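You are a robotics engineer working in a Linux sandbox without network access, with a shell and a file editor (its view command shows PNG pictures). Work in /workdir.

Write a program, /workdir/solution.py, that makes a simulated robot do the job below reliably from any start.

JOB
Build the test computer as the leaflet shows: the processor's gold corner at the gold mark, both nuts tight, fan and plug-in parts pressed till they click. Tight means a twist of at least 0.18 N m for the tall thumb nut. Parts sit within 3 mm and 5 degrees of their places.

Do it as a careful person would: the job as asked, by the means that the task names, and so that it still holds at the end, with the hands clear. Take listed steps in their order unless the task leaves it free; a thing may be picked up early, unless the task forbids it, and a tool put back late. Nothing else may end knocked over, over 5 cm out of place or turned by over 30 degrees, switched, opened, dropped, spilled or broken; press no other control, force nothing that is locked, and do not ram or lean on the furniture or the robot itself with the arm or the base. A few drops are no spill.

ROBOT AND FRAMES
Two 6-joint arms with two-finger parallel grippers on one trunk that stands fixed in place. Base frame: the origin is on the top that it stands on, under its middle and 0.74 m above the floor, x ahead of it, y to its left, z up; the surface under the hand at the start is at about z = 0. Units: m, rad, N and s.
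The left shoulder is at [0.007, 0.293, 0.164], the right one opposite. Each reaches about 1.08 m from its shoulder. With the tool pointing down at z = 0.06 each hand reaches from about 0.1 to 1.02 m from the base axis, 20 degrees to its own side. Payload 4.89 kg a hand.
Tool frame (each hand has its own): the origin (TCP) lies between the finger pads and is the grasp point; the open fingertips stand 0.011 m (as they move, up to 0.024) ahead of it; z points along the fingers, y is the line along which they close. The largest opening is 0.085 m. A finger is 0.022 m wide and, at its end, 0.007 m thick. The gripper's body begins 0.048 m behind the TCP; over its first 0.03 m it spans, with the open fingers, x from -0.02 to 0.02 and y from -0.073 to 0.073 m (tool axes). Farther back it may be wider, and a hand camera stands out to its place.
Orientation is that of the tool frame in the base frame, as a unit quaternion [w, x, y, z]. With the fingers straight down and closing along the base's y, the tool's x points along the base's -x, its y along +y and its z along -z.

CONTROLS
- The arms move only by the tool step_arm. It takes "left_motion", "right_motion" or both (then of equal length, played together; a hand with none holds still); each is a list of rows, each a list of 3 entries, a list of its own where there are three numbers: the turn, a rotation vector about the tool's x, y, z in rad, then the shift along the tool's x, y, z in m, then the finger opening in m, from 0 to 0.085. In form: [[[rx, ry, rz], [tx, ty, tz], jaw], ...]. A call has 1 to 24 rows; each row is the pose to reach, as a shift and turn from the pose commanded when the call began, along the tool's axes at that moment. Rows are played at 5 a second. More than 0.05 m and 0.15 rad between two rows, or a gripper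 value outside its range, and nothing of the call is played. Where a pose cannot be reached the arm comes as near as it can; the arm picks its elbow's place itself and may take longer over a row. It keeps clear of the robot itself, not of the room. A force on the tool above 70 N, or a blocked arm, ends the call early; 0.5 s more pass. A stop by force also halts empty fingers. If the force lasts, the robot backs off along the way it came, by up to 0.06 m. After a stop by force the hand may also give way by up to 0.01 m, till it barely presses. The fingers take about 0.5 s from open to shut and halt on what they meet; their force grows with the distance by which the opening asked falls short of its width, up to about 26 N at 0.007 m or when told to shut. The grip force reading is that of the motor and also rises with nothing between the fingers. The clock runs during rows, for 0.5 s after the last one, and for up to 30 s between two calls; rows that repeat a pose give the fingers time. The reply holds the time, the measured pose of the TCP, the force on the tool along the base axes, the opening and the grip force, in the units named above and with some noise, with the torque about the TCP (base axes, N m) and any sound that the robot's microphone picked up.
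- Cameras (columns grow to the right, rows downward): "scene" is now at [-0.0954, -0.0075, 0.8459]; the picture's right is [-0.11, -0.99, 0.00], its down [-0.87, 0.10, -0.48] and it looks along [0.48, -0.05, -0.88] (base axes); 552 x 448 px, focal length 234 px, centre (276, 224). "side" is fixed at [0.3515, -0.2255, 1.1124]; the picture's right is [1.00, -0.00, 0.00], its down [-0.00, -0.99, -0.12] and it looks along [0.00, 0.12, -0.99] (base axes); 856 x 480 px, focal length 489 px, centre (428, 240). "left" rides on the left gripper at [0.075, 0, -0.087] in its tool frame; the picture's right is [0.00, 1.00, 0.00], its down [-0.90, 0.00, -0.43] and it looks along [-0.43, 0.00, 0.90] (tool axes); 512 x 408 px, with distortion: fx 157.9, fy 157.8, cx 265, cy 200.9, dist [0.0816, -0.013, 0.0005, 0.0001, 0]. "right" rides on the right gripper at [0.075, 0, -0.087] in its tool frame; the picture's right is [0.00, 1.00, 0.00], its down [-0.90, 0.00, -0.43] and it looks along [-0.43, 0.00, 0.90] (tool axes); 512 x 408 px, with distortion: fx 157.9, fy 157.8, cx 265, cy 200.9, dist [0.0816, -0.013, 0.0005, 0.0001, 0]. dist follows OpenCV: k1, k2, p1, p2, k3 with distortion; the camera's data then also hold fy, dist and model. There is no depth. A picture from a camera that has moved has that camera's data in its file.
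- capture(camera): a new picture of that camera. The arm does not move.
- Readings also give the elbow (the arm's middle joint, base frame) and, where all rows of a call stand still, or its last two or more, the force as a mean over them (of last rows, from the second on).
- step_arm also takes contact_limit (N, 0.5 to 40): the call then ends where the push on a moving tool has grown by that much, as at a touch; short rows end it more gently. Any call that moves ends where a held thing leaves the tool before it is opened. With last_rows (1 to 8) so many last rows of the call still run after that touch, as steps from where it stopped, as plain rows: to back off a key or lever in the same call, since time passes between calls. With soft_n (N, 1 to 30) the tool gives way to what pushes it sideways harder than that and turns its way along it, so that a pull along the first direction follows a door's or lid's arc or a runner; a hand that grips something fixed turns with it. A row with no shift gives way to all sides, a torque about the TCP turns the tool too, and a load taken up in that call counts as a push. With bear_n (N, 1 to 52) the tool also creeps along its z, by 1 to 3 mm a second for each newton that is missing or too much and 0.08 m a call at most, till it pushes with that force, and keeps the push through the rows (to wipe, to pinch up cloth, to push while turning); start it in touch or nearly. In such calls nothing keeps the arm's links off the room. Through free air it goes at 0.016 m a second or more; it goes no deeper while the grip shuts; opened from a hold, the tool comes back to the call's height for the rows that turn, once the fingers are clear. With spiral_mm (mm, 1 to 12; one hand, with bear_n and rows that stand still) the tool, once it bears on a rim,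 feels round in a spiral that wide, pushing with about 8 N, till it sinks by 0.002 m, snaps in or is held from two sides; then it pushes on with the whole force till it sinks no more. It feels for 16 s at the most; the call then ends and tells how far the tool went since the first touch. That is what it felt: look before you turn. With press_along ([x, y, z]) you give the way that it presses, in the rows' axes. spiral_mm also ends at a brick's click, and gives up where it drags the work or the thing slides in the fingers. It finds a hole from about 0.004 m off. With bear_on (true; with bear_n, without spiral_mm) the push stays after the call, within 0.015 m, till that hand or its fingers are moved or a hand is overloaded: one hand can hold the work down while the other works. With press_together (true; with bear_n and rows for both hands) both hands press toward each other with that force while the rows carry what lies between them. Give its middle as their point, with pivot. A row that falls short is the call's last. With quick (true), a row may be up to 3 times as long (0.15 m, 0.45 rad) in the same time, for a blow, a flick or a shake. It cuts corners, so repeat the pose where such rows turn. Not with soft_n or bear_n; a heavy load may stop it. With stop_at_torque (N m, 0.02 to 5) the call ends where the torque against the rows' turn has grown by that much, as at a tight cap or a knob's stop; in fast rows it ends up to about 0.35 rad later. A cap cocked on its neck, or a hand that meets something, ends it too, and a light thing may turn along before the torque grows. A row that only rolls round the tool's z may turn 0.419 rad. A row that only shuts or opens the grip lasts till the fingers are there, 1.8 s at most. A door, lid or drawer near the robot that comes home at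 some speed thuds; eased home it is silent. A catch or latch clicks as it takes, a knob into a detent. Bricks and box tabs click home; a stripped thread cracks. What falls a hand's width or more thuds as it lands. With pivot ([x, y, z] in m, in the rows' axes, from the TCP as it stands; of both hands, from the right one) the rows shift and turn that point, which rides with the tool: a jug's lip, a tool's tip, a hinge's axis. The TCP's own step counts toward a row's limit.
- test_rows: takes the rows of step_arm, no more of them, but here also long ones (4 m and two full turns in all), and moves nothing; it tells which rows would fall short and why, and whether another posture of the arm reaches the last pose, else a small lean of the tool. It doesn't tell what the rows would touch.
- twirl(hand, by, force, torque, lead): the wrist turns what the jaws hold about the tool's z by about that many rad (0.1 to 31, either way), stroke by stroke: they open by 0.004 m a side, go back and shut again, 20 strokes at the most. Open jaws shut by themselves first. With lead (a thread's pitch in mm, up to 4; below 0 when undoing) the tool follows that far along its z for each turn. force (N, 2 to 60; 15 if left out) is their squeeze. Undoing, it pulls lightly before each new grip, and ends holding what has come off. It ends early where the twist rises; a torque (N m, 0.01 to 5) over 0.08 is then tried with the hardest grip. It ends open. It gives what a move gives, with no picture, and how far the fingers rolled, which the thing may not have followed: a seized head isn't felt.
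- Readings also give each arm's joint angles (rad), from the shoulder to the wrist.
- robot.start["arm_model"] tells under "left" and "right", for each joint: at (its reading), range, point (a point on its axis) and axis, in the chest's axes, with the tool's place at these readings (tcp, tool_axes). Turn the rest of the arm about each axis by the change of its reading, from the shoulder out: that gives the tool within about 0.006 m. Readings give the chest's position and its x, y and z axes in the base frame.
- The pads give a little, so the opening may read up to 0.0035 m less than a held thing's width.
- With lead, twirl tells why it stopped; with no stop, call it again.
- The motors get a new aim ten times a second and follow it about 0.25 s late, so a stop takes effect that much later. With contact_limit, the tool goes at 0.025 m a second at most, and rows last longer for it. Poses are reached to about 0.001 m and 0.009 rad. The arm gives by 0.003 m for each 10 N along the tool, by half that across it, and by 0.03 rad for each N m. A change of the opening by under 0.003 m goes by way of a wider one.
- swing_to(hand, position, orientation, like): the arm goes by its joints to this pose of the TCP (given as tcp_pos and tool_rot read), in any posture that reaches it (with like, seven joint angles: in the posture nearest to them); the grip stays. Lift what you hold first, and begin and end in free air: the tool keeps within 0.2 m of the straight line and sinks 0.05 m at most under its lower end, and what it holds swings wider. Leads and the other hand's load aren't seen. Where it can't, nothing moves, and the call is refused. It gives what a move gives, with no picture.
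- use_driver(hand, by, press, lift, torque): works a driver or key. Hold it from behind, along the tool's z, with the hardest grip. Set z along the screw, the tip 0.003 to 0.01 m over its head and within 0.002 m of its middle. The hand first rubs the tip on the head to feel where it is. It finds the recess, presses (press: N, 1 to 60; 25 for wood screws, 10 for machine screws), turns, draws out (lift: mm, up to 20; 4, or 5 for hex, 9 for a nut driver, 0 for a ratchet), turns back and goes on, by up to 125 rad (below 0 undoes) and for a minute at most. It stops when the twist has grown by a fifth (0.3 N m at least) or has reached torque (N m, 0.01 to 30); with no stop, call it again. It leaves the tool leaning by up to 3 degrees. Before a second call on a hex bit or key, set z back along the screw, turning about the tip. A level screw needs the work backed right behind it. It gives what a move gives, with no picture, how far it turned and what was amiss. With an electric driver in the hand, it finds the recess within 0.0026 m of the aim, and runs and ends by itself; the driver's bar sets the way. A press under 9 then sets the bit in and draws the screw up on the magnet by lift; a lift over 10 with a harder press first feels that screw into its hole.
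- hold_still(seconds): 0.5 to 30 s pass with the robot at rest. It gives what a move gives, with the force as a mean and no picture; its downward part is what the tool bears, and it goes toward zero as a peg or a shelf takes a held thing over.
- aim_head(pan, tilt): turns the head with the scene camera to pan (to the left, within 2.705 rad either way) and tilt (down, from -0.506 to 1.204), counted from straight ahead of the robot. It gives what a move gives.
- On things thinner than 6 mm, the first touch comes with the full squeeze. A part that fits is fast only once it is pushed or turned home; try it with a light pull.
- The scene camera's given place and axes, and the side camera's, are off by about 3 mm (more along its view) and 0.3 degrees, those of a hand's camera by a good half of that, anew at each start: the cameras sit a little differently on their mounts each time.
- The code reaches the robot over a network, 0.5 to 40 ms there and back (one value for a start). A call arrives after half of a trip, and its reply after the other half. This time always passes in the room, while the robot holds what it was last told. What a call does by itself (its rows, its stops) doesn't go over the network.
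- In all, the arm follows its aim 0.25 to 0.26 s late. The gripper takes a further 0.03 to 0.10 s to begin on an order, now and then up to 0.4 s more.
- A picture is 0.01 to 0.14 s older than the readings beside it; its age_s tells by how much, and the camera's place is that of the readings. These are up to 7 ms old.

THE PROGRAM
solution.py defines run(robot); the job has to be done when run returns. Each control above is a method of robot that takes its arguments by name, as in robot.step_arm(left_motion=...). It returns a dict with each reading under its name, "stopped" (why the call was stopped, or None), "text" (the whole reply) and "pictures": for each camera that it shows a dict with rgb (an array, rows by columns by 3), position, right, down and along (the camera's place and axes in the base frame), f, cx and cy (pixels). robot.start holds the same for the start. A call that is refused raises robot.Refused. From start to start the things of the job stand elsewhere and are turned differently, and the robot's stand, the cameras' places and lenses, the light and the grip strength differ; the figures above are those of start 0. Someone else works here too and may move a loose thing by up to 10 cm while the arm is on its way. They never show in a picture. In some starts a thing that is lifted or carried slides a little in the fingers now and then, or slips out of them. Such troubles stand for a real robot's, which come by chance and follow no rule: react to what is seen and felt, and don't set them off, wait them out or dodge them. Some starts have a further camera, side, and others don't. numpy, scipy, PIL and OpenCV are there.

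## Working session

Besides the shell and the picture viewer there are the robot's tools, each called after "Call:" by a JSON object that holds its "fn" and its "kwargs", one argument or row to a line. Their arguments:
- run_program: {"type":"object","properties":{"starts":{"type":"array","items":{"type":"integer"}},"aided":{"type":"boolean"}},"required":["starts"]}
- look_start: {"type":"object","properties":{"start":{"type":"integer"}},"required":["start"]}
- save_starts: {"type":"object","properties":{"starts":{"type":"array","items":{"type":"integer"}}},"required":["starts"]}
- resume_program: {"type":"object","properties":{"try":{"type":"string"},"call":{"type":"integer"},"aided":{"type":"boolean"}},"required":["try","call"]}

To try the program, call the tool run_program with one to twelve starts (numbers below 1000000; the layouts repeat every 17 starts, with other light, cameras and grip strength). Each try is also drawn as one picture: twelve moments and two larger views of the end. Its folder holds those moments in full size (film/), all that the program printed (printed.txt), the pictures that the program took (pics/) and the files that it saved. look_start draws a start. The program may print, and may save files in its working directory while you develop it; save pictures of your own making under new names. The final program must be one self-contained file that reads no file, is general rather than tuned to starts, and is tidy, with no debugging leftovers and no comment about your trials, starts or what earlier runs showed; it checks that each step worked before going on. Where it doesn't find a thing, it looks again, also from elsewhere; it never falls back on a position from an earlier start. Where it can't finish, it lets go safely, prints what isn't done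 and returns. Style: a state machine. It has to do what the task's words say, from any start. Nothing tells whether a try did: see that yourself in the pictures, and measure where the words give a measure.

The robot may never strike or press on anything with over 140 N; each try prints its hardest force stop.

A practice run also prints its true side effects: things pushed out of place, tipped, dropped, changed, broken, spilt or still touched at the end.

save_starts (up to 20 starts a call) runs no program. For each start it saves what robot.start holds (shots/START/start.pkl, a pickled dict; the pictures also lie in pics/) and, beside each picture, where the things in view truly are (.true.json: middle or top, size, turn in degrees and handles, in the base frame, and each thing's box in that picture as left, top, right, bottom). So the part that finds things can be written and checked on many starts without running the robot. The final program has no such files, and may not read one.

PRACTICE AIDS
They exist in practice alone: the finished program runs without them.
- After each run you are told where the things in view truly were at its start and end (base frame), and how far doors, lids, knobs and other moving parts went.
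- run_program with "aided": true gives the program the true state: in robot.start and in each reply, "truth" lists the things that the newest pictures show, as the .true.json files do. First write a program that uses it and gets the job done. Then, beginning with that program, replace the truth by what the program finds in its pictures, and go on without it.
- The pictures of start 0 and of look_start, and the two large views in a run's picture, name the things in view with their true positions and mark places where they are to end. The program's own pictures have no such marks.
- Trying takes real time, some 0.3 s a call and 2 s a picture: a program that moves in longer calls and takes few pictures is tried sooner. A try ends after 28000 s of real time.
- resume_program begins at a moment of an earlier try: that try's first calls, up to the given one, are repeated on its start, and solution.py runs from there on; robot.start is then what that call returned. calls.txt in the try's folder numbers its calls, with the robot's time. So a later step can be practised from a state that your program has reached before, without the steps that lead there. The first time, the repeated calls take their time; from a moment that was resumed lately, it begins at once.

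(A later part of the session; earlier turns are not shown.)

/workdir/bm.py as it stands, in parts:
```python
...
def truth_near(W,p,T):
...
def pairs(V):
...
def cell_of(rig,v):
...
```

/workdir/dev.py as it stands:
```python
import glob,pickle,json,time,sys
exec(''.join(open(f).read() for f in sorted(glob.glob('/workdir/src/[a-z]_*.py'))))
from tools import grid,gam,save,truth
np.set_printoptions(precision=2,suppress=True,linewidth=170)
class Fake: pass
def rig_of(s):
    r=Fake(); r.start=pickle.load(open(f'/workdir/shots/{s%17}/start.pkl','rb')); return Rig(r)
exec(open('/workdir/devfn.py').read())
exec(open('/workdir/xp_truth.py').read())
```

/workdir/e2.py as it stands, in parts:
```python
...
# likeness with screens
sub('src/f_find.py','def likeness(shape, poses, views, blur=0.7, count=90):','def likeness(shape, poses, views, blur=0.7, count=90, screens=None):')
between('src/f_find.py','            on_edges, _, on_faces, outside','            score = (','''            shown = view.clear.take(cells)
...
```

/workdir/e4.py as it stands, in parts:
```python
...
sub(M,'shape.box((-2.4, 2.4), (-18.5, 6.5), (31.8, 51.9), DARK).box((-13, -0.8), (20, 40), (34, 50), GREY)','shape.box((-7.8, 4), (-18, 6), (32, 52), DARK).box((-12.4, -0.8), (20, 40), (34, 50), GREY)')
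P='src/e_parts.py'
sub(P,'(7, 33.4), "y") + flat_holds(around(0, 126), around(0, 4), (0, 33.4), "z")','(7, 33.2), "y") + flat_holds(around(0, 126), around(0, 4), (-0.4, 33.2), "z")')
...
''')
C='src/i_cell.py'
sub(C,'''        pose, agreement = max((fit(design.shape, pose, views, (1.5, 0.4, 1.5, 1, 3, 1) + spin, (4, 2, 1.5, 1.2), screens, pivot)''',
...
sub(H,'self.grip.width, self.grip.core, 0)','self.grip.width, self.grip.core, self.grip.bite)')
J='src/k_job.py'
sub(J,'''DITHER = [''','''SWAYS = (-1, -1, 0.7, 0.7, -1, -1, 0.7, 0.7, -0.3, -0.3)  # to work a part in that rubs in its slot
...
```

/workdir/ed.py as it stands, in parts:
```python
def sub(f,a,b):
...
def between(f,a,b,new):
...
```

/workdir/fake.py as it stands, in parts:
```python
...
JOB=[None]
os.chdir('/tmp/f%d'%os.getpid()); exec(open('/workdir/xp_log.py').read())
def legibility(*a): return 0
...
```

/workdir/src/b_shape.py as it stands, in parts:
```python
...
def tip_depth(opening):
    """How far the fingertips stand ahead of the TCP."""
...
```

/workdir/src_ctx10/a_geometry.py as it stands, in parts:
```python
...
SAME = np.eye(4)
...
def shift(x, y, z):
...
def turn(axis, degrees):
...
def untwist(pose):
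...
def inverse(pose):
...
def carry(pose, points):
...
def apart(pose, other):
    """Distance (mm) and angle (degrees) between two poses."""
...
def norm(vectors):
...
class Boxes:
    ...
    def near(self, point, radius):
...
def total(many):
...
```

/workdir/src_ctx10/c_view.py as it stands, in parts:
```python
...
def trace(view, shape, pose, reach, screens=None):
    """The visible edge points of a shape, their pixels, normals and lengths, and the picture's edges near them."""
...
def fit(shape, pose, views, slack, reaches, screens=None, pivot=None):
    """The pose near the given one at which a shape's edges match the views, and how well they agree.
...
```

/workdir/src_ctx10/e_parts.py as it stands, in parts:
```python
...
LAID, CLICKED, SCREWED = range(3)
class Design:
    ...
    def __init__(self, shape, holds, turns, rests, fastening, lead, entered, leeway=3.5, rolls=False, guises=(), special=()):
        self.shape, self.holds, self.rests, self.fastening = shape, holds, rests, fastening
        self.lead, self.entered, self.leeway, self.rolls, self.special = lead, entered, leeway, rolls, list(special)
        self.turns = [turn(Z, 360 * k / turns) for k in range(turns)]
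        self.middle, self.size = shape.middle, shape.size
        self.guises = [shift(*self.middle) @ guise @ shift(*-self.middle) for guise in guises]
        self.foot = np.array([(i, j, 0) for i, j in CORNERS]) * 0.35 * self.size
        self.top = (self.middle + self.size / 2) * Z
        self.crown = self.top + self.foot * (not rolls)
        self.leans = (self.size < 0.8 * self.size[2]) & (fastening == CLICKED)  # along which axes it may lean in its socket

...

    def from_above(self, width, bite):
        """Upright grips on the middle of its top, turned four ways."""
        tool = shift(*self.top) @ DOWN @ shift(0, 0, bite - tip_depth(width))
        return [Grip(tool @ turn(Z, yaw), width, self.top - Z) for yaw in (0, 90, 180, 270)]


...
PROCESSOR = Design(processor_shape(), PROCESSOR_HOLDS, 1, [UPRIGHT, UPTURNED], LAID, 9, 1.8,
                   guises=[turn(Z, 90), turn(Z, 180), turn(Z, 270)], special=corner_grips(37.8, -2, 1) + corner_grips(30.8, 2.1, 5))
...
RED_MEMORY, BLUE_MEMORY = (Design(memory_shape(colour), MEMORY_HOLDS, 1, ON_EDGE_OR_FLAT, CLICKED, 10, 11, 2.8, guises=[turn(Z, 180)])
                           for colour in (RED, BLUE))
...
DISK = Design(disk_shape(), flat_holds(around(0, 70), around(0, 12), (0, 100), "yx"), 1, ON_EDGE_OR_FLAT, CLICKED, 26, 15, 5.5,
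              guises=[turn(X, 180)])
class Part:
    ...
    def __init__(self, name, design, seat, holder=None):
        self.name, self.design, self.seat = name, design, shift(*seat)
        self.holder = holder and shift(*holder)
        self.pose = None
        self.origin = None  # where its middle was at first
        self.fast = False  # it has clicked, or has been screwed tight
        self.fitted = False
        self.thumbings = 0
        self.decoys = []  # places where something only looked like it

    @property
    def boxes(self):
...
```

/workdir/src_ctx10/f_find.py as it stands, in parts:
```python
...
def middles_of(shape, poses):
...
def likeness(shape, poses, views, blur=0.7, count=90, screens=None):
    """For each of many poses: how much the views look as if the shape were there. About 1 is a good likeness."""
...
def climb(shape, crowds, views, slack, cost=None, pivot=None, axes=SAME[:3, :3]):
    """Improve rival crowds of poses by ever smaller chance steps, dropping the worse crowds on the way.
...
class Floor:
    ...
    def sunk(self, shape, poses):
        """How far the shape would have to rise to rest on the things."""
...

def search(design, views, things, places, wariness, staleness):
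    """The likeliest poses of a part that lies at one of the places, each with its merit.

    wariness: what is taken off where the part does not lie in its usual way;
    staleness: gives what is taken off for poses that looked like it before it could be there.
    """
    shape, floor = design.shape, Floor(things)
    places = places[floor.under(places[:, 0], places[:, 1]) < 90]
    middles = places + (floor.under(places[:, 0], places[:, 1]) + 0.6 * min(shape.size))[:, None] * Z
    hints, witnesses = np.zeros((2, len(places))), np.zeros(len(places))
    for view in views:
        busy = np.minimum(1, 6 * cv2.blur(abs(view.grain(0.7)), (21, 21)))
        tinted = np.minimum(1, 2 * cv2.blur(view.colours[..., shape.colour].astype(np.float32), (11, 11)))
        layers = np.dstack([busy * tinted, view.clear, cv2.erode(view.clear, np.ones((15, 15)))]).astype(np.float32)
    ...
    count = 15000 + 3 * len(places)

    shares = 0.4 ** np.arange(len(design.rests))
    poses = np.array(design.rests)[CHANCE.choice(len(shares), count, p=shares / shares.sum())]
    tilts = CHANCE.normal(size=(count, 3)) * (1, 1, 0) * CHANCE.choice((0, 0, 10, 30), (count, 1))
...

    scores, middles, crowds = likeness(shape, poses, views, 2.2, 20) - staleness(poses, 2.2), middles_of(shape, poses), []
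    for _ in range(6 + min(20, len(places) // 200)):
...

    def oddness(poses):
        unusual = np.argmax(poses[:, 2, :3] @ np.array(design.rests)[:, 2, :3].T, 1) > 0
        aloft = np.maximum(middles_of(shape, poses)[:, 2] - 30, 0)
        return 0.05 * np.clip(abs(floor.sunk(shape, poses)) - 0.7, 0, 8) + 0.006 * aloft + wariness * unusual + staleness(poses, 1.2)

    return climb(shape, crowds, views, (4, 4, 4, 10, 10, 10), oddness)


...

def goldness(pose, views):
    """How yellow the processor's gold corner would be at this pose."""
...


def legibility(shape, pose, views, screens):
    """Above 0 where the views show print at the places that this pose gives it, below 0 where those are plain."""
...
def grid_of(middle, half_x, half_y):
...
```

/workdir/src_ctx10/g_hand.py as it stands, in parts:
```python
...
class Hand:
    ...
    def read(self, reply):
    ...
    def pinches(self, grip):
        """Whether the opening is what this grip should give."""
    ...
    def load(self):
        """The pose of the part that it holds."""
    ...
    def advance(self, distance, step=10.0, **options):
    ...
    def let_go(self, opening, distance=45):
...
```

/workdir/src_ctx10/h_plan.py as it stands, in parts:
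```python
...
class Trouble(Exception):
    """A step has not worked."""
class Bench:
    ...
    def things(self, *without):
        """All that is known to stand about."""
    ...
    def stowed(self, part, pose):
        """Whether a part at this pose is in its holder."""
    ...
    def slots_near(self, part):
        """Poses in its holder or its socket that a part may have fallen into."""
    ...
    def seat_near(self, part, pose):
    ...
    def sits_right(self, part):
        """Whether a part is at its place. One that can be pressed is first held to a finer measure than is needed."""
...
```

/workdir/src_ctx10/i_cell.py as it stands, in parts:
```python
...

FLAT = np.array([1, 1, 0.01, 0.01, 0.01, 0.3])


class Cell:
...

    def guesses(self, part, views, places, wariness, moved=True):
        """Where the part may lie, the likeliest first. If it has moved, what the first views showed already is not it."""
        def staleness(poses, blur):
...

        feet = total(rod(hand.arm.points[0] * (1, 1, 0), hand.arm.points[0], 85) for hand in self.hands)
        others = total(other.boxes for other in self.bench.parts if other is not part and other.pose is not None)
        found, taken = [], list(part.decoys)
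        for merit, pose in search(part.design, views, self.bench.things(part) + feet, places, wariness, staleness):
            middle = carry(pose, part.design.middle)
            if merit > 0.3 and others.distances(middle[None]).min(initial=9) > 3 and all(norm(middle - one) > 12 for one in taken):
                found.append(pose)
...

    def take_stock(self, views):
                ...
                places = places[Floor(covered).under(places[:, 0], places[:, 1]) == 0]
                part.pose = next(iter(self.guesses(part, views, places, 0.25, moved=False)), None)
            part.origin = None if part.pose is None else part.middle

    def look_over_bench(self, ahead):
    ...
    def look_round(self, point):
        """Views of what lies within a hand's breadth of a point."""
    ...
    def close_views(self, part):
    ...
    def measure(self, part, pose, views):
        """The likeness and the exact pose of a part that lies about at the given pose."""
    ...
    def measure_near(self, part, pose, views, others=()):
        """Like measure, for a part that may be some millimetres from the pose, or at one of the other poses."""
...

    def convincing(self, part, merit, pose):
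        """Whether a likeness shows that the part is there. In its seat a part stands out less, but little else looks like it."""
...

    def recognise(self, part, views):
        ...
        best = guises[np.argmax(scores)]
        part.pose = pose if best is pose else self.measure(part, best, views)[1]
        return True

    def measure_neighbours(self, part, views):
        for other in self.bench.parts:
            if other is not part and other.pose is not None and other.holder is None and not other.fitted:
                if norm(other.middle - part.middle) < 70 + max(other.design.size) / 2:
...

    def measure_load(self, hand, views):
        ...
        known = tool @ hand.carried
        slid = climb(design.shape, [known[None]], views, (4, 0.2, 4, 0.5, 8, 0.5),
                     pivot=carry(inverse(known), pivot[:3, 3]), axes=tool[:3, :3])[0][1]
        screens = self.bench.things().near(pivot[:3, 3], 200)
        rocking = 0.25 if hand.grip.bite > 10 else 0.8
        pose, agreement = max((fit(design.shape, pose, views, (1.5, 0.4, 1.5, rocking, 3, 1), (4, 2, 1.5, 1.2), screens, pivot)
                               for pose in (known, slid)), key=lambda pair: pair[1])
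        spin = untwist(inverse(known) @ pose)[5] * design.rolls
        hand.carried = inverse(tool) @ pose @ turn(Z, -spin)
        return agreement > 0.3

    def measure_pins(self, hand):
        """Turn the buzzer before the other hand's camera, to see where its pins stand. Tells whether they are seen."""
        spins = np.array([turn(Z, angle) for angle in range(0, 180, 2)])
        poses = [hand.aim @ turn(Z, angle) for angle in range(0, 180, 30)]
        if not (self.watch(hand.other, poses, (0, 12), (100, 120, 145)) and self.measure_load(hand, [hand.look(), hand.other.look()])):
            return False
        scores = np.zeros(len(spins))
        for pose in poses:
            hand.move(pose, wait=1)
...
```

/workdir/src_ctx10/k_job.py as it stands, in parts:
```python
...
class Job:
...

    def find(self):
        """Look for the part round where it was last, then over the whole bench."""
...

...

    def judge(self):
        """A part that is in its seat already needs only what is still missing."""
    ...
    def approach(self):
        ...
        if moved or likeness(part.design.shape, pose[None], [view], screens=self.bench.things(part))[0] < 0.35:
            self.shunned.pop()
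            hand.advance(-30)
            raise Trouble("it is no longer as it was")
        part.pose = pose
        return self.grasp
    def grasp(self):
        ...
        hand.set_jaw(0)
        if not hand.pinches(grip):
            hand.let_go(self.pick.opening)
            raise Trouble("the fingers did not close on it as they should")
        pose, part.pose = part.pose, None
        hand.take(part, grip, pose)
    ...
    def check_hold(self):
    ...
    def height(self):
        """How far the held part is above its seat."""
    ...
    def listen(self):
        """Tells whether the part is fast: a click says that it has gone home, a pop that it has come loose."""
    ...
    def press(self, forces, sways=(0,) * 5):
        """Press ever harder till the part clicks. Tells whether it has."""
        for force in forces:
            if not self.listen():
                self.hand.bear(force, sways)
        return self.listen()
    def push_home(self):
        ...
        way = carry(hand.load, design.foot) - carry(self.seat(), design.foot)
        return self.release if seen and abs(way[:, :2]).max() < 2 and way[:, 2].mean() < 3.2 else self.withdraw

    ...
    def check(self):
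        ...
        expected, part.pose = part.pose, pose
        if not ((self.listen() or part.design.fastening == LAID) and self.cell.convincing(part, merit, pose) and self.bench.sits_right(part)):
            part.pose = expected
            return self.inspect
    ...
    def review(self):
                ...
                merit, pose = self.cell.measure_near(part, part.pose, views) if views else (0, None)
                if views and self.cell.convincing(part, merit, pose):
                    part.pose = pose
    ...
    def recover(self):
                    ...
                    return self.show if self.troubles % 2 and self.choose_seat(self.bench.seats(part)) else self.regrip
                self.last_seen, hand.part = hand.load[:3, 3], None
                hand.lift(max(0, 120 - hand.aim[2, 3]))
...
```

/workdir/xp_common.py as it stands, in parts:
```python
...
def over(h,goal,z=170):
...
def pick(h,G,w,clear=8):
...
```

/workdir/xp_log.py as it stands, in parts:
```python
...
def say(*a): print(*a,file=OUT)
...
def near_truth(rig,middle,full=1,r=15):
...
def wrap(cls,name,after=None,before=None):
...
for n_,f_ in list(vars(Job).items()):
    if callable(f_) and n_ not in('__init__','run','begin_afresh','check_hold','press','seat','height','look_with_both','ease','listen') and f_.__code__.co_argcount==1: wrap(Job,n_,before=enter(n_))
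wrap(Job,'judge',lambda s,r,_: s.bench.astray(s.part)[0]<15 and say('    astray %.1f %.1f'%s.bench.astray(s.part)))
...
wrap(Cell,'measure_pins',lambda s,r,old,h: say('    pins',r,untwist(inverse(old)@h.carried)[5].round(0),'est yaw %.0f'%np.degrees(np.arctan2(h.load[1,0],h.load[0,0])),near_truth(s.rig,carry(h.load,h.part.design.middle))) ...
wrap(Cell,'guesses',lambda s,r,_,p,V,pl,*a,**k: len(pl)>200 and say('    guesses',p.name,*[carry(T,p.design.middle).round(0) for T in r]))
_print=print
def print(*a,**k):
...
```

View /workdir/v/a.png

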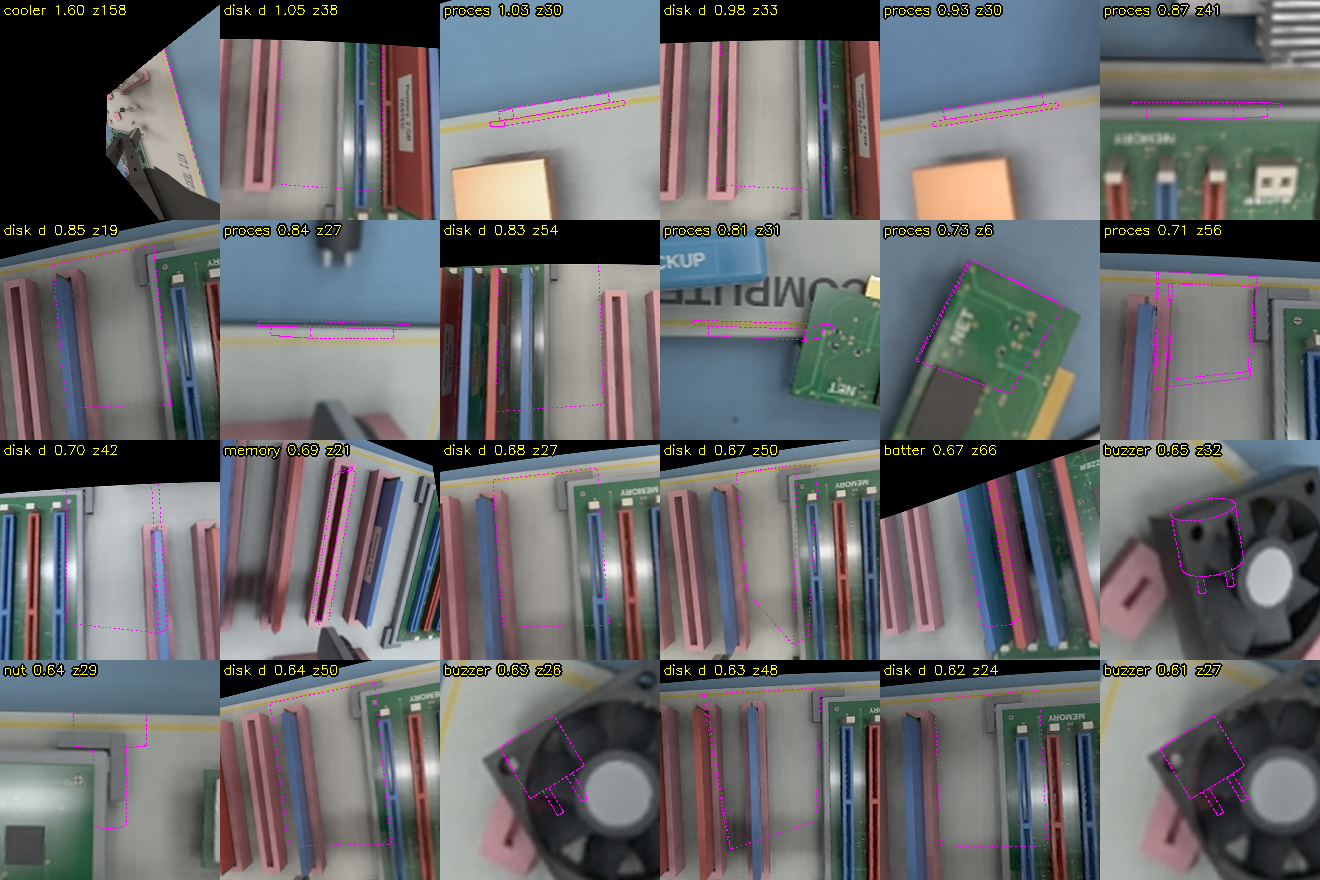

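```bash
cd /workdir; export OMP_NUM_THREADS=1 OPENBLAS_NUM_THREADS=1; cat > bl.py <<'E'
"""in-hand measurement, tight against loose rocking"""
exec(open('/workdir/bm.py').read().split("if __name__")[0])
def loads(V):
    for a,b in zip(V,V[1:]):
        if a.tag==b.tag and a.tag.split()[0] in('aim','push_home','hand_over') and a.hand is not b.hand and a.log['hands'][a.hand.side]['part'] and b.log['n']==a.log['n']+1: yield [a,b]
if __name__=='__main__':
 for run in sys.argv[1:]:
  V,rig,d=load(run)
  for views in loads(V):
    if not any(k in views[0].tag for k in('memory','card','disk')): continue
    cell=cell_of(rig,views[0]); s=views[0].log['hands'][views[0].hand.side]; p=next(p for p in cell.bench.parts if p.name==s['part']); design=p.design
    tool=views[0].tool; pivot=tool@shift(0,0,tip_depth(s['opening'])-4); known=tool@s['carried']; screens=cell.bench.things().near(pivot[:3,3],200); out=[]
    for rock in (.25,5):
        slid=climb(design.shape,[known[None]],views,(4,.2,4,max(.5,rock),8,.5),pivot=carry(inverse(known),pivot[:3,3]),axes=tool[:3,:3])[0][1]
        pose,ag=max((fit(design.shape,pose,views,(1.5,.4,1.5,rock,3,1),(4,2,1.5,1.2),screens,pivot) for pose in (known,slid)),key=lambda p:p[1])
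        dist,t=truth_near(views,p,pose)
        out.append('ag %.2f lk %.2f roll %4.1f e%s'%(ag,likeness(design.shape,pose[None],views,screens=screens)[0],untwist(inverse(pivot)@pose@inverse(known)@pivot)[3],(carry(pose,design.middle)-np.array(t['centre'])*1e3).round(1) if t else ''))
    tw=''
    if 'memory' in p.name:
        f=pose@shift(0,0,19.5)@turn(Y,180)@shift(0,0,-19.5); tw='twin %.2f'%likeness(design.shape,f[None],views,screens=screens)[0]
    print(run[:11],views[0].log['n'],views[0].tag[:4],p.name[:3],*out,'t',t and t['tilt'],tw,flush=True)
E
(timeout 570 python3 bl.py 019_start1 019_start3 018_start2 > /tmp/o1 & timeout 570 python3 bl.py 019_start8 018_start6 018_start10 018_start13 > /tmp/o2; wait); cat /tmp/o1 /tmp/o2 | sed 's/_start/s/; s/  */ /g'
```

```text
019s1 325 aim mem ag 0.53 lk 0.78 roll -0.1 e[-0.1 2.5 -1.5] ag 0.66 lk 0.89 roll 6.7 e[ 0.5 0.3 -1. ] t 6 twin 0.37
019s1 336 push mem ag 0.56 lk 0.85 roll -0.1 e[-0.1 2.2 -1.7] ag 0.63 lk 0.80 roll 7.2 e[-0.1 0.1 -1.1] t 6 twin 0.21
019s1 340 aim mem ag 0.54 lk 0.82 roll 2.6 e[-0.4 1.2 -1.1] ag 0.68 lk 0.97 roll 8.1 e[ 0.1 -0.4 -1.4] t 6 twin 0.38
019s1 351 push mem ag 0.59 lk 0.79 roll -0.1 e[ 0.6 1.6 -1.9] ag 0.59 lk 0.77 roll -0.4 e[ 0.6 1.7 -1.9] t 7 twin 0.21
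019s1 354 aim mem ag 0.55 lk 0.75 roll 0.9 e[-0. 1.8 1.9] ag 0.69 lk 0.96 roll 8.7 e[ 0.3 -0.4 -1. ] t 7 twin 0.36
019s1 365 push mem ag 0.63 lk 0.84 roll 0.1 e[ 0.7 2.3 -1.9] ag 0.63 lk 0.84 roll 0.7 e[ 0.7 2.1 -1.9] t 9 twin 0.22
019s1 368 aim mem ag 0.55 lk 0.71 roll -0.0 e[-0.3 2.8 -1.6] ag 0.68 lk 0.82 roll 9.6 e[-0. 0.2 -0.7] t 9 twin 0.32
019s1 382 push mem ag 0.55 lk 0.75 roll -0.0 e[ 0.4 5.5 -2.6] ag 0.56 lk 0.82 roll -2.8 e[ 0.6 6.4 -2.6] t 19 twin 0.23
019s1 447 hand mem ag 0.45 lk 0.37 roll -0.0 e[-0.7 -0.4 -0.7] ag 0.45 lk 0.40 roll -1.4 e[-0.4 -0.1 -0.8] t 130 twin 0.37
019s1 459 aim mem ag 0.59 lk 0.68 roll 0.6 e[-0.1 0.4 -5.5] ag 0.60 lk 0.65 roll -0.9 e[-0. 0.5 -5.5] t 180 twin 0.69
019s1 472 push mem ag 0.51 lk 0.65 roll 2.2 e[ 0.9 0.8 -7.4] ag 0.51 lk 0.70 roll 1.9 e[ 0.7 0.8 -7.3] t 179 twin 0.51
019s3 320 aim mem ag 0.65 lk 1.13 roll 0.0 e[ 1. 0.4 -0.8] ag 0.65 lk 1.14 roll 0.4 e[ 1. 0.3 -0.8] t 0 twin 0.51
019s3 330 push mem ag 0.71 lk 0.93 roll -0.3 e[ 0.4 0.7 -0.1] ag 0.71 lk 0.96 roll 0.5 e[ 0.5 0.5 -0.1] t 0 twin 0.33
019s3 333 aim mem ag 0.64 lk 1.11 roll -0.8 e[-0.2 0.3 -0.5] ag 0.64 lk 1.11 roll -0.9 e[ 0.4 0.3 -0.5] t 0 twin 0.53
019s3 366 aim mem ag 0.65 lk 0.55 roll 0.8 e[0.7 0.7 0.4] ag 0.67 lk 0.58 roll 2.0 e[0.6 0.3 0.1] t 2 twin 0.23
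019s3 404 aim mem ag 0.57 lk 0.99 roll 0.1 e[ 0.5 0.8 -0.6] ag 0.61 lk 0.91 roll 2.8 e[ 0.3 -0.3 -0.8] t 1 twin 0.41
019s3 414 push mem ag 0.75 lk 1.04 roll -0.5 e[ 0.2 0.3 -1.2] ag 0.80 lk 1.04 roll -0.1 e[ 0.1 0.1 -1.3] t 1 twin 0.27
019s3 417 aim mem ag 0.62 lk 1.06 roll -0.9 e[ 0.7 0.8 -0.6] ag 0.65 lk 1.01 roll -5.1 e[ 0.5 2.2 -1.9] t 2 twin 0.50
019s3 454 aim mem ag 0.58 lk 0.46 roll -1.9 e[-0.1 1.9 -1.1] ag 0.66 lk 0.37 roll 4.2 e[-0.4 0. -0.8] t 2 twin 0.09
019s3 487 hand net ag 0.75 lk 1.14 roll -0.1 e[ 0.8 -0.4 0.6] ag 0.75 lk 1.15 roll -1.8 e[ 0.8 -0.3 0.6] t 48 
019s3 502 aim net ag 0.56 lk 0.28 roll 0.0 e[ 0.4 -0.1 0.4] ag 0.56 lk 0.28 roll 0.2 e[ 0.4 -0.1 0.3] t 0 
019s3 619 aim dis ag 0.78 lk 1.00 roll 0.1 e[0.3 0. 0. ] ag 0.78 lk 1.00 roll 0.2 e[0.3 0.1 0. ] t 0 
018s2 58 aim mem ag 0.69 lk 1.21 roll -0.1 e[ 0.7 0.3 -1.5] ag 0.73 lk 1.19 roll -3.1 e[ 0.6 1.2 -0.9] t 0 twin 0.62
018s2 116 aim mem ag 0.52 lk 0.48 roll -2.1 e[ 0.1 -2.1 -2. ] ag 0.70 lk 0.83 roll -10.6 e[-0.3 0.1 0.2] t 10 twin 0.28
018s2 125 push mem ag 0.81 lk 0.66 roll 0.1 e[ 0.3 -0.1 -0.5] ag 0.82 lk 0.64 roll 1.9 e[ 0.3 -0.7 -0.5] t 1 twin 0.03
018s2 128 aim mem ag 0.73 lk 0.61 roll -1.0 e[ 0.8 1. -0.3] ag 0.76 lk 0.62 roll -1.9 e[ 0.8 0.6 -0.6] t 1 twin 0.23
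018s2 178 aim mem ag 0.75 lk 0.86 roll 0.0 e[ 0.4 0.3 -0.4] ag 0.74 lk 0.86 roll -0.1 e[ 0.4 0.3 -0.4] t 1 twin 0.38
018s2 231 aim mem ag 0.77 lk 0.37 roll 0.1 e[-0.5 0.6 -0.2] ag 0.77 lk 0.38 roll 0.7 e[-0.5 0.4 -0.2] t 1 twin 0.18
018s2 243 push mem ag 0.84 lk 0.62 roll -0.1 e[ 2.8 0.4 -12.8] ag 0.87 lk 0.61 roll -0.6 e[ 3. 0.6 -12.7] t 1 twin 0.04
018s2 246 aim mem ag 0.70 lk 0.39 roll 0.0 e[-0.1 -0. -0.3] ag 0.71 lk 0.37 roll -0.7 e[-0.2 0.3 -0.4] t 0 twin 0.19
018s2 289 hand net ag 0.83 lk 1.19 roll 0.0 e[ 0.4 0.2 -0.2] ag 0.83 lk 1.19 roll 0.2 e[ 0.4 0.2 -0.2] t 50 
018s2 302 aim net ag 0.65 lk 0.25 roll -0.5 e[0.4 0.2 0.5] ag 0.65 lk 0.22 roll -0.1 e[0.3 0.4 0.4] t 0 
019s8 339 aim mem ag 0.78 lk 1.06 roll 0.1 e[-0.2 0.6 -0.2] ag 0.78 lk 1.08 roll 0.6 e[-0.2 0.5 -0.2] t 0 twin 0.41
019s8 376 aim mem ag 0.78 lk 1.00 roll 0.4 e[-0.2 0.8 -0.6] ag 0.78 lk 0.99 roll 0.4 e[-0.2 0.8 -0.6] t 0 twin 0.54
019s8 413 aim mem ag 0.74 lk 1.02 roll 2.5 e[ 0.3 0.1 -0.8] ag 0.75 lk 1.02 roll 3.2 e[ 0.3 -0.1 -0.8] t 3 twin 0.57
019s8 424 push mem ag 0.85 lk 0.80 roll 0.1 e[-0. 0.9 -0.6] ag 0.84 lk 0.84 roll 2.6 e[ 0. 0.1 -0.6] t 2 twin 0.30
019s8 469 aim mem ag 0.70 lk 0.69 roll -0.1 e[-0.3 -0.4 -0.7] ag 0.70 lk 0.70 roll 0.2 e[-0.3 -0.5 -0.7] t 2 twin 0.28
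019s8 487 push mem ag 0.84 lk 0.71 roll 0.1 e[ 0.1 -0.4 -0.2] ag 0.84 lk 0.71 roll 1.3 e[ 0.1 -0.8 -0.2] t 1 twin 0.17
019s8 490 aim mem ag 0.71 lk 0.67 roll -0.6 e[-0.3 0.4 -0.4] ag 0.72 lk 0.67 roll -0.9 e[-0.3 0.4 -0.5] t 2 twin 0.22
019s8 536 hand net ag 0.82 lk 1.15 roll -0.4 e[-0.3 -0.1 0.2] ag 0.82 lk 1.16 roll -0.5 e[-0.2 -0.1 0.1] t 51 
019s8 553 aim net ag 0.62 lk 0.41 roll -0.1 e[ 0.7 0.1 -1. ] ag 0.62 lk 0.40 roll -0.4 e[ 0.8 0.2 -1.1] t 0 
019s8 746 aim dis ag 0.76 lk 1.13 roll 0.0 e[ 0. -0.3 -0.3] ag 0.76 lk 1.13 roll 0.1 e[-0. -0.3 -0.3] t 0 
018s6 62 aim mem ag 0.68 lk 0.93 roll 0.0 e[ 0.5 0.2 -0.3] ag 0.68 lk 0.92 roll 0.5 e[ 0.5 0.1 -0.4] t 0 twin 0.50
018s6 99 aim mem ag 0.67 lk 0.84 roll -0.3 e[ 0.8 0.6 -0.8] ag 0.66 lk 0.85 roll 0.1 e[ 0.8 0.5 -0.9] t 0 twin 0.58
018s6 132 aim mem ag 0.63 lk 0.96 roll 0.9 e[-0.2 -0. -1.6] ag 0.63 lk 0.96 roll 0.7 e[-0.1 0. -1.6] t 1 twin 0.58
018s6 166 aim mem ag 0.74 lk 0.36 roll 0.0 e[0.1 0.6 0.1] ag 0.76 lk 0.44 roll 3.1 e[ 0.1 -0.3 -0.4] t 2 twin 0.19
018s6 180 push mem ag 0.74 lk 0.52 roll 0.2 e[ 0.5 0.2 -0.4] ag 0.81 lk 0.61 roll -1.4 e[ -0.1 2. -12.1] t 1 twin 0.14
018s6 226 hand net ag 0.81 lk 1.17 roll 0.0 e[ 0.3 -0.3 0.1] ag 0.81 lk 1.17 roll 0.1 e[ 0.3 -0.3 0.1] t 50 
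018s6 241 aim net ag 0.56 lk 0.40 roll 0.0 e[ 0.3 -0.4 -0.4] ag 0.56 lk 0.40 roll 0.1 e[ 0.3 -0.4 -0.4] t 0 
018s6 467 aim dis ag 0.71 lk 0.89 roll 0.1 e[0. 0.2 0. ] ag 0.71 lk 0.90 roll 0.2 e[0. 0.2 0. ] t 0 
018s10 62 aim mem ag 0.67 lk 0.96 roll 0.0 e[-0.1 0.3 -1.2] ag 0.67 lk 0.96 roll 0.9 e[-0.2 0.1 -1.3] t 0 twin 0.48
018s10 89 push mem ag 0.75 lk 1.05 roll 0.2 e[ 0.2 -0.3 -0.3] ag 0.75 lk 1.05 roll 0.2 e[ 0.2 -0.3 -0.3] t 1 twin 0.42
018s10 93 aim mem ag 0.75 lk 1.10 roll -0.1 e[ 0.1 -0.3 -0.7] ag 0.75 lk 1.09 roll -0.9 e[ 0.2 -0. -0.7] t 1 twin 0.56
018s10 102 push mem ag 0.79 lk 1.13 roll -0.1 e[-0.1 -0.7 -0.9] ag 0.79 lk 1.15 roll -0.7 e[ 0. -0.5 -0.8] t 2 twin 0.53
018s10 105 aim mem ag 0.76 lk 1.12 roll -0.0 e[ 0.1 -0.6 -0.9] ag 0.76 lk 1.12 roll -0.2 e[ 0.1 -0.5 -0.9] t 2 twin 0.54
018s10 119 push mem ag 0.79 lk 1.10 roll -0.0 e[ 0.4 0.3 -0.7] ag 0.79 lk 1.09 roll -0.5 e[ 0.5 0.5 -0.7] t 1 twin 0.50
018s10 122 aim mem ag 0.76 lk 1.19 roll -0.4 e[-0. -0.1 -0.7] ag 0.76 lk 1.19 roll -0.5 e[ 0. -0.1 -0.7] t 1 twin 0.59
018s10 159 aim mem ag 0.78 lk 1.06 roll 1.5 e[ 0.6 0.4 -1. ] ag 0.79 lk 1.06 roll 2.2 e[ 0.6 0.3 -1. ] t 2 twin 0.62
018s10 195 aim mem ag 0.78 lk 0.79 roll 0.0 e[ 0.8 0.6 -0.1] ag 0.78 lk 0.79 roll 0.1 e[ 0.8 0.6 -0.1] t 3 twin 0.43
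018s10 236 aim mem ag 0.70 lk 0.64 roll -0.1 e[ 0.6 0.1 -1.2] ag 0.72 lk 0.63 roll -2.5 e[ 0.6 0.8 -1.1] t 0 twin 0.27
018s10 273 hand net ag 0.71 lk 0.54 roll 0.1 e[-0.5 -0.2 -0.3] ag 0.71 lk 0.55 roll 0.3 e[-0.6 -0.1 -0.3] t 50 
018s10 290 aim net ag 0.61 lk 0.33 roll 0.1 e[0.5 0.1 0.8] ag 0.61 lk 0.32 roll 0.1 e[0.5 0.1 0.8] t 0 
018s10 434 aim dis ag 0.74 lk 0.93 roll 0.2 e[-0.4 -0.1 0.8] ag 0.76 lk 0.93 roll 0.2 e[-0.4 0. 0.7] t 0 
018s13 54 aim mem ag 0.73 lk 0.93 roll -1.0 e[ 1.3 0.2 -0.8] ag 0.73 lk 0.91 roll -0.9 e[ 1.3 0.1 -0.9] t 1 twin 0.51
018s13 85 aim mem ag 0.79 lk 0.52 roll 0.8 e[ 0.4 0.6 -1.2] ag 0.78 lk 0.52 roll 0.7 e[ 0.4 0.6 -1.2] t 1 twin 0.22
018s13 118 aim mem ag 0.76 lk 0.95 roll 0.1 e[ 0.8 -0.2 -0.9] ag 0.76 lk 0.95 roll 0.2 e[ 0.8 -0.3 -0.9] t 0 twin 0.55
018s13 151 aim mem ag 0.70 lk 0.27 roll 0.3 e[ 0.2 0.7 -0.4] ag 0.74 lk 0.30 roll 3.8 e[ 0.1 -0.4 -0.4] t 3 twin 0.07
```

```bash
cd /workdir; export OMP_NUM_THREADS=1 OPENBLAS_NUM_THREADS=1; cat > /tmp/e.py <<'E'
exec(open('/workdir/ed.py').read())
# --- parts
sub('src/e_parts.py','''        self.foot = np.array(''','''        body = shape.boxes.poses[0]
        self.flips = [body @ turn(axis, 180) @ inverse(body) for axis in (X, Y)] if len(rests) > 1 and not rolls else []
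        self.foot = np.array(''')
sub('src/e_parts.py','''    def from_above(self''','''    def leanings(self, poses):
        """For each pose, by how many degrees it is from each of the ways to rest."""
        return np.degrees(np.arccos(np.clip(poses[..., 2, :3] @ np.array(self.rests)[:, 2, :3].T, -1, 1)))

    def from_above(self''')
sub('src/e_parts.py','''        self.decoys = []  # places where something only looked like it
''','''        self.decoys = []  # places where something only looked like it, and how much
        self.doubt = 0.0  # grows when it can't be had where it seems to be
''')
# --- find
between('src/f_find.py','def search(','    shape, floor =','''def toppling(design, poses):
    """What speaks against poses in which the part would fall over."""
    return 0 if design.rolls else 0.5 * np.clip(design.leanings(poses).min(-1) / 40 - 1, 0, 1)


def search(design, views, things, places, usual, cost):
    """The likeliest poses of a part that lies at one of the places, each with its merit.

    usual: the likeliest of its ways to rest; cost: gives what else speaks against poses.
    """
''')
sub('src/f_find.py','''    shares = 0.4 ** np.arange(len(design.rests))
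''','''    shares = np.where(np.arange(len(design.rests)) == usual, 1, 0.3)
''')
sub('src/f_find.py','- staleness(poses, 2.2), ','- cost(poses, 2.2), ')
between('src/f_find.py','        unusual = np.argmax','    return climb(','''        aloft = np.maximum(middles_of(shape, poses)[:, 2] - 30, 0)
        return 0.05 * np.clip(abs(floor.sunk(shape, poses)) - 0.7, 0, 8) + 0.006 * aloft + toppling(design, poses) + cost(poses, 1.2)

''')
sub('src/f_find.py','''def goldness(''','''def sharpness(shape, pose, views, screens):
    """The share of sharp edges in the half of the shape that has fewest; chance likenesses rest on one side."""
    points, _, _, lengths, clarity, places = map(np.concatenate, zip(*(trace(view, shape, pose, 1.5, screens) for view in views)))
    sharp, whole = lengths * (clarity * np.exp(-0.5 * (places / 0.7) ** 2)).max(1), lengths.sum() + 1
    halves = np.c_[points > shape.middle, points <= shape.middle]
    return ((sharp @ halves + 0.1 * sharp.sum()) / (lengths @ halves + 0.1 * whole)).min()


def goldness(''')
# --- cell
between('src/i_cell.py','    def guesses(','        feet = total(','''    def guesses(self, part, views, places, last=None, wariness=0.05, moved=False, demand=0.0):
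        """Where the part may lie, the likeliest first.

        last: its last known pose; wariness: what is taken off where it does not rest as it did then, or as is usual;
        moved: what the first views showed already is not it; demand: decoys that were less credible are passed over.
        """
        design = part.design
        usual = 0 if last is None else np.argmin(design.leanings(last))

        def cost(poses, blur):
            middles = middles_of(design.shape, poses)
            costs = wariness * (np.argmin(design.leanings(poses), 1) != usual)
            if last is not None:
                costs += np.clip(norm((middles - carry(last, design.middle))[:, :2]) / 600 - 0.17, 0, 0.15)
            if moved and part.origin is not None:
                away = norm(middles - part.origin) > 35
                costs[away] += 0.9 * np.maximum(likeness(design.shape, poses[away], self.first_views, blur, 20), 0)
            return costs

''')
sub('src/i_cell.py','''        found, taken = [], list(part.decoys)
        for merit, pose in search(part.design, views, self.bench.things(part) + feet, places, wariness, staleness):
            middle = carry(pose, part.design.middle)
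''','''        found, taken = [], [middle for middle, credibility in part.decoys if credibility < demand]
        for merit, pose in search(design, views, self.bench.things(part) + feet, places, usual, cost):
            middle = carry(pose, design.middle)
''')
sub('src/i_cell.py','self.guesses(part, views, places, 0.25, moved=False)','self.guesses(part, views, places, wariness=0.25)')
between('src/i_cell.py','    def convincing(','    def measure_neighbours(','''    def credibility(self, part, merit, pose, views):
        """How surely the views show the part at a pose that has the given likeness; CREDIBLE will do."""
        design = part.design
        if self.bench.stowed(part, pose):
            return merit
        if apart(pose, self.bench.seat_near(part, pose))[0] < 7:  # there it stands out less, but little else looks like it
            return merit + (0.4 if part.fast or design not in (PROCESSOR, RED_MEMORY, BLUE_MEMORY) else 0.08)
        screens = self.bench.things(part).near(carry(pose, design.middle), 120)
        blank = design is DISK and max(legibility(design.shape, pose @ guise, views, screens) for guise in (SAME, *design.guises)) < 0
        return min(merit, 0.05 + 1.7 * sharpness(design.shape, pose, views, screens)) - toppling(design, pose) - 0.4 * blank

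    def recognise(self, part, views):
        """Measure a part in close views of the place where it is thought to be. Returns how credible that is."""
        design = part.design
        others = []
        if not self.bench.stowed(part, part.pose):
            others = self.guesses(part, views, grid_of(part.middle, 20, 20), part.pose, 0.03)[:2] + self.bench.slots_near(part)
        merit, pose = self.measure_near(part, part.pose, views, others)
        for flip in design.flips if others else []:
            if design.leanings(pose @ flip).min() < 50:
                flipped = self.measure(part, pose @ flip, views)
                merit, pose = flipped if flipped[0] > merit + 0.04 else (merit, pose)
        guises = [pose] + [pose @ guise for guise in design.guises]
        if design is PROCESSOR:
            scores = [goldness(guise, views) for guise in guises]
        else:
            scores = [legibility(design.shape, guise, views, self.bench.things(part)) - 0.1 * (guise is not pose) for guise in guises]
        best = guises[np.argmax(scores)]
        merit, part.pose = (merit, pose) if best is pose else self.measure(part, best, views)
        return self.credibility(part, merit, part.pose, views)

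''')
between('src/i_cell.py','        slid = climb(design.shape','        spin = untwist','''        screens = self.bench.things().near(pivot[:3, 3], 200)

        def refined(start, rocking, handicap=0.0):
            found = fit(design.shape, start, views, (1.5, 0.4, 1.5, rocking, 3, 1), (4, 2, 1.5, 1.2), screens, pivot)
            return found[1] - handicap, found[0]

        def slid(rocking):
            return climb(design.shape, [known[None]], views, (4, 0.2, 4, rocking, 8, 0.5),
                         pivot=carry(inverse(known), pivot[:3, 3]), axes=tool[:3, :3])[0][1]

        rocking = 0.25 if hand.grip.bite > 10 else 0.8
        rivals = [refined(known, rocking), refined(slid(0.5), rocking)]
        if design.leans.any():  # the pads may not have set it straight
            rivals += [refined(known, 5, 0.05), refined(slid(5), 5, 0.05)]
        agreement, pose = max(rivals, key=lambda pair: pair[0])
''')
sub('src/i_cell.py','''FLAT = np.array([1, 1, 0.01, 0.01, 0.01, 0.3])
''','''FLAT = np.array([1, 1, 0.01, 0.01, 0.01, 0.3])
CREDIBLE = 0.7
''')
# --- job
between('src/k_job.py','    def find(self):','    def judge(self):','''    def demand(self):
        """How credible a sight of the part has to be: the longer it has been sought, the less."""
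        return CREDIBLE - 0.08 * self.rounds

    def find(self):
        """Look for the part round where it was last, then over the whole bench."""
        part, cell = self.part, self.cell
        if not self.guesses and self.last_seen is not None:
            last, self.last_seen = self.last_seen, None
            point = carry(last, part.design.middle)
            self.guesses = cell.guesses(part, cell.look_round(point), grid_of(point, 180, 180), last, 0.08, True, self.demand())[:3]
        while not self.guesses:
            self.rounds += 1
            if self.rounds > ROUNDS:
                print(f"{part.name}: it is not to be seen")
                return self.give_up
            views = cell.look_over_bench(((110, -50), (-50, 110), (200, -130))[self.rounds % 3])
            self.guesses = cell.guesses(part, views, self.bench.places(), moved=self.rounds % 3 != 2, demand=self.demand())[:3]
        part.pose = self.guesses.pop(0)
        return self.inspect

    def inspect(self):
        part = self.part
        expected, middle = part.pose, part.middle
        self.views = self.cell.close_views(part)
        credibility = self.cell.recognise(part, self.views) if self.views else 0
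        if norm(part.middle - middle) > 12:
            part.doubt = 0.0
        if credibility - part.doubt < self.demand():
            if not part.decoys:
                self.last_seen = expected
            part.decoys += [(place, credibility - part.doubt) for place in (middle, part.middle)]
            part.pose, part.doubt = None, 0.0
            return self.find
        self.cell.measure_neighbours(part, self.views)
        return self.judge

''')
sub('src/k_job.py','''SWAYS =''','''ROUNDS = 5         # searches of the whole bench for one part
SWAYS =''')
sub('src/k_job.py','''            self.shunned.pop()
            hand.advance(-30)
''','''            self.shunned.pop()
            part.doubt += 0.1
            hand.advance(-30)
''')
sub('src/k_job.py','''        if not hand.pinches(grip):
            hand.let_go(self.pick.opening)
''','''        if not hand.pinches(grip):
            part.doubt += 0.15 * (hand.opening < 1)
            hand.let_go(self.pick.opening)
''')
sub('src/k_job.py','''            part.pose = pose
            raise Trouble("it does not come free")
        part.fast, part.thumbings = False, 0
        self.check_hold()
        self.shunned.pop()
''','''            part.pose, part.doubt = pose, part.doubt + 0.15
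            raise Trouble("it does not come free")
        part.fast, part.thumbings, part.doubt, part.decoys = False, 0, 0.0, []
        self.guesses, self.rounds = [], 0
        if hand.pinches(grip) or self.troubles < 2:  # one slip is not the grip's fault
            self.shunned.pop()
        self.check_hold()
''')
sub('src/k_job.py','''        if not ((self.listen() or part.design.fastening == LAID) and self.cell.convincing(part, merit, pose) and self.bench.sits_right(part)):
''','''        fast = self.listen() or part.design.fastening == LAID
        if not (fast and self.cell.credibility(part, merit, pose, views) > CREDIBLE and self.bench.sits_right(part)):
''')
sub('src/k_job.py','if views and self.cell.convincing(part, merit, pose):','if views and self.cell.credibility(part, merit, pose, views) > CREDIBLE:')
sub('src/k_job.py','self.last_seen, hand.part = hand.load[:3, 3], None','self.last_seen, hand.part = hand.load, None')
sub('src/k_job.py','''        for force in forces:
            if not self.listen():
''','''        for force in forces:
            if not self.listen() and not (self.hand.part and self.height() < -2.5):
''')
sub('src/k_job.py','and way[:, 2].mean() < 3.2 else','and -1.5 < way[:, 2].mean() < 3.2 else')
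sub('xp_log.py',"wrap(Cell,'guesses'","wrap(Cell,'recognise',lambda s,r,_,p,V: say('    cred %.2f doubt %.2f'%(r,p.doubt),p.middle,'tilt %.0f'%np.degrees(np.arccos(np.clip(p.pose[2,2],-1,1))),near_truth(s.rig,p.middle)))\nwrap(Cell,'guesses'")
sub('xp_log.py',"'look_with_both',","'look_with_both','demand',")
E
python3 /tmp/e.py; cat > bm5.py <<'E'
exec(open('/workdir/bm.py').read().split("if __name__")[0])
for run in sys.argv[1:]:
    V,rig,d=load(run); out=[]
    for W in pairs(V):
        W=list(W); cell=cell_of(rig,W[0]); p=next(p for p in cell.bench.parts if p.name==W[0].tag[8:]); t0=time.time()
        c=cell.recognise(p,W); dist,t=truth_near(W,p,p.pose); tilt=np.degrees(np.arccos(np.clip(p.pose[2,2],-1,1)))
        if c<.8 or dist>2.5 or abs(tilt-t['tilt'])>5: print(run,W[0].log['n'],p.name,'cred %.2f dist %.1f tilt %.0f'%(c,dist,tilt),t and t['tilt'],'%.1fs'%(time.time()-t0),flush=True)
E
(timeout 570 python3 bm5.py 019_start1 019_start3 018_start2 018_start13 012_start0 012_start10 017_start2 > /tmp/o1 2>&1 & timeout 570 python3 bm5.py 019_start4 019_start8 018_start6 018_start10 012_start6 012_start13 017_start13 > /tmp/o2 2>&1; wait); cat /tmp/o1 /tmp/o2
```

```text
019_start1 125 nut 1 cred 0.78 dist 0.4 tilt 0 0 2.0s
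019_start1 306 memory module 1 cred 0.45 dist 90.7 tilt 24 2 2.3s
019_start1 310 memory module 1 cred 1.01 dist 1.5 tilt 0 6 1.8s
019_start1 394 memory module 1 cred 0.99 dist 4.4 tilt 66 53 2.0s
019_start1 411 memory module 1 cred 1.06 dist 4.7 tilt 62 47 2.1s
019_start1 422 memory module 1 cred 0.92 dist 27.7 tilt 61 52 1.9s
019_start1 485 memory module 1 cred 0.60 dist 5.2 tilt 0 180 1.5s
019_start1 499 memory module 1 cred 0.55 dist 39.8 tilt 0 2 1.2s
019_start1 513 memory module 1 cred 0.61 dist 39.6 tilt 0 2 1.2s
019_start1 530 memory module 1 cred 0.44 dist 35.3 tilt 15 2 1.3s
019_start1 543 memory module 1 cred 0.58 dist 39.7 tilt 0 2 1.6s
019_start1 557 memory module 1 cred 0.28 dist 13.1 tilt 99 180 2.4s
019_start1 562 memory module 1 cred 0.56 dist 3.1 tilt 4 180 1.6s
019_start1 593 memory module 1 cred 0.52 dist 38.5 tilt 0 2 1.7s
019_start1 628 memory module 1 cred 0.22 dist 359.4 tilt 16 180 1.4s
019_start1 635 memory module 1 cred 0.56 dist 4.5 tilt 0 180 1.8s
019_start3 116 cooler cred 0.70 dist 0.8 tilt 0 0 2.1s
019_start3 150 nut 1 cred 0.80 dist 0.7 tilt 0 0 1.3s
019_start3 516 buzzer cred 0.77 dist 0.4 tilt 90 91 1.2s
018_start2 98 memory module 2 cred 0.09 dist 96.9 tilt 15 4 1.4s
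018_start2 364 buzzer cred 0.32 dist 260.6 tilt 70 91 1.3s
018_start2 370 buzzer cred 0.53 dist 274.8 tilt 97 91 1.1s
018_start2 436 buzzer cred 0.63 dist 469.3 tilt 90 91 1.0s
018_start2 440 buzzer cred 0.51 dist 469.3 tilt 90 91 0.8s
018_start2 444 buzzer cred 0.70 dist 469.2 tilt 86 91 0.8s
018_start2 448 buzzer cred 0.44 dist 469.5 tilt 90 91 0.9s
018_start2 452 buzzer cred 0.44 dist 469.3 tilt 90 91 0.8s
018_start2 456 buzzer cred 0.49 dist 469.5 tilt 90 91 0.8s
018_start2 460 buzzer cred 0.45 dist 469.4 tilt 90 91 0.8s
018_start2 465 buzzer cred 0.42 dist 469.3 tilt 90 91 0.8s
018_start2 470 buzzer cred 0.50 dist 469.2 tilt 90 91 1.0s
012_start0 495 memory module 2 cred 0.61 dist 4.4 tilt 0 7 1.7s
012_start0 928 memory module 4 cred 0.79 dist 0.8 tilt 2 3 1.1s
012_start0 939 memory module 4 cred 0.74 dist 0.5 tilt 0 3 1.2s
012_start10 449 memory module 1 cred 0.52 dist 45.7 tilt 90 90 1.5s
019_start4 130 nut 1 cred 0.14 dist 91.5 tilt 74 180 2.1s
019_start4 143 nut 1 cred 0.17 dist 202.2 tilt 180 0 1.5s
019_start4 150 nut 1 cred 0.31 dist 195.9 tilt 91 0 1.3s
019_start4 158 nut 1 cred 0.30 dist 195.7 tilt 91 0 1.3s
019_start4 166 nut 1 cred 0.32 dist 196.0 tilt 92 0 1.3s
019_start4 173 nut 1 cred 0.32 dist 196.2 tilt 92 0 1.3s
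019_start4 180 nut 1 cred 0.33 dist 196.2 tilt 92 0 1.3s
019_start4 188 nut 1 cred 0.32 dist 196.3 tilt 92 0 1.3s
019_start4 197 nut 1 cred 0.32 dist 196.4 tilt 92 0 1.2s
019_start4 204 nut 1 cred 0.31 dist 196.6 tilt 92 0 1.3s
019_start4 211 nut 1 cred 0.31 dist 196.1 tilt 92 0 1.3s
019_start4 219 nut 1 cred 0.33 dist 196.1 tilt 91 0 1.3s
019_start4 228 nut 1 cred 0.33 dist 196.0 tilt 92 0 1.3s
019_start8 153 nut 1 cred 0.79 dist 0.5 tilt 0 0 1.3s
019_start8 437 memory module 3 cred 1.03 dist 2.3 tilt 10 1 1.6s
019_start8 784 memory module 2 cred 0.59 dist 4.7 tilt 15 2 1.3s
019_start8 792 memory module 2 cred 0.63 dist 9.4 tilt 19 2 1.8s
018_start6 392 battery cred 0.66 dist 1.4 tilt 90 90 1.5s
018_start6 405 battery cred -0.18 dist 94.1 tilt 90 90 1.2s
012_start13 432 memory module 2 cred 0.73 dist 0.4 tilt 2 2 1.2s
017_start13 276 network card cred -0.41 dist 76.8 tilt 168 0 1.3s
```

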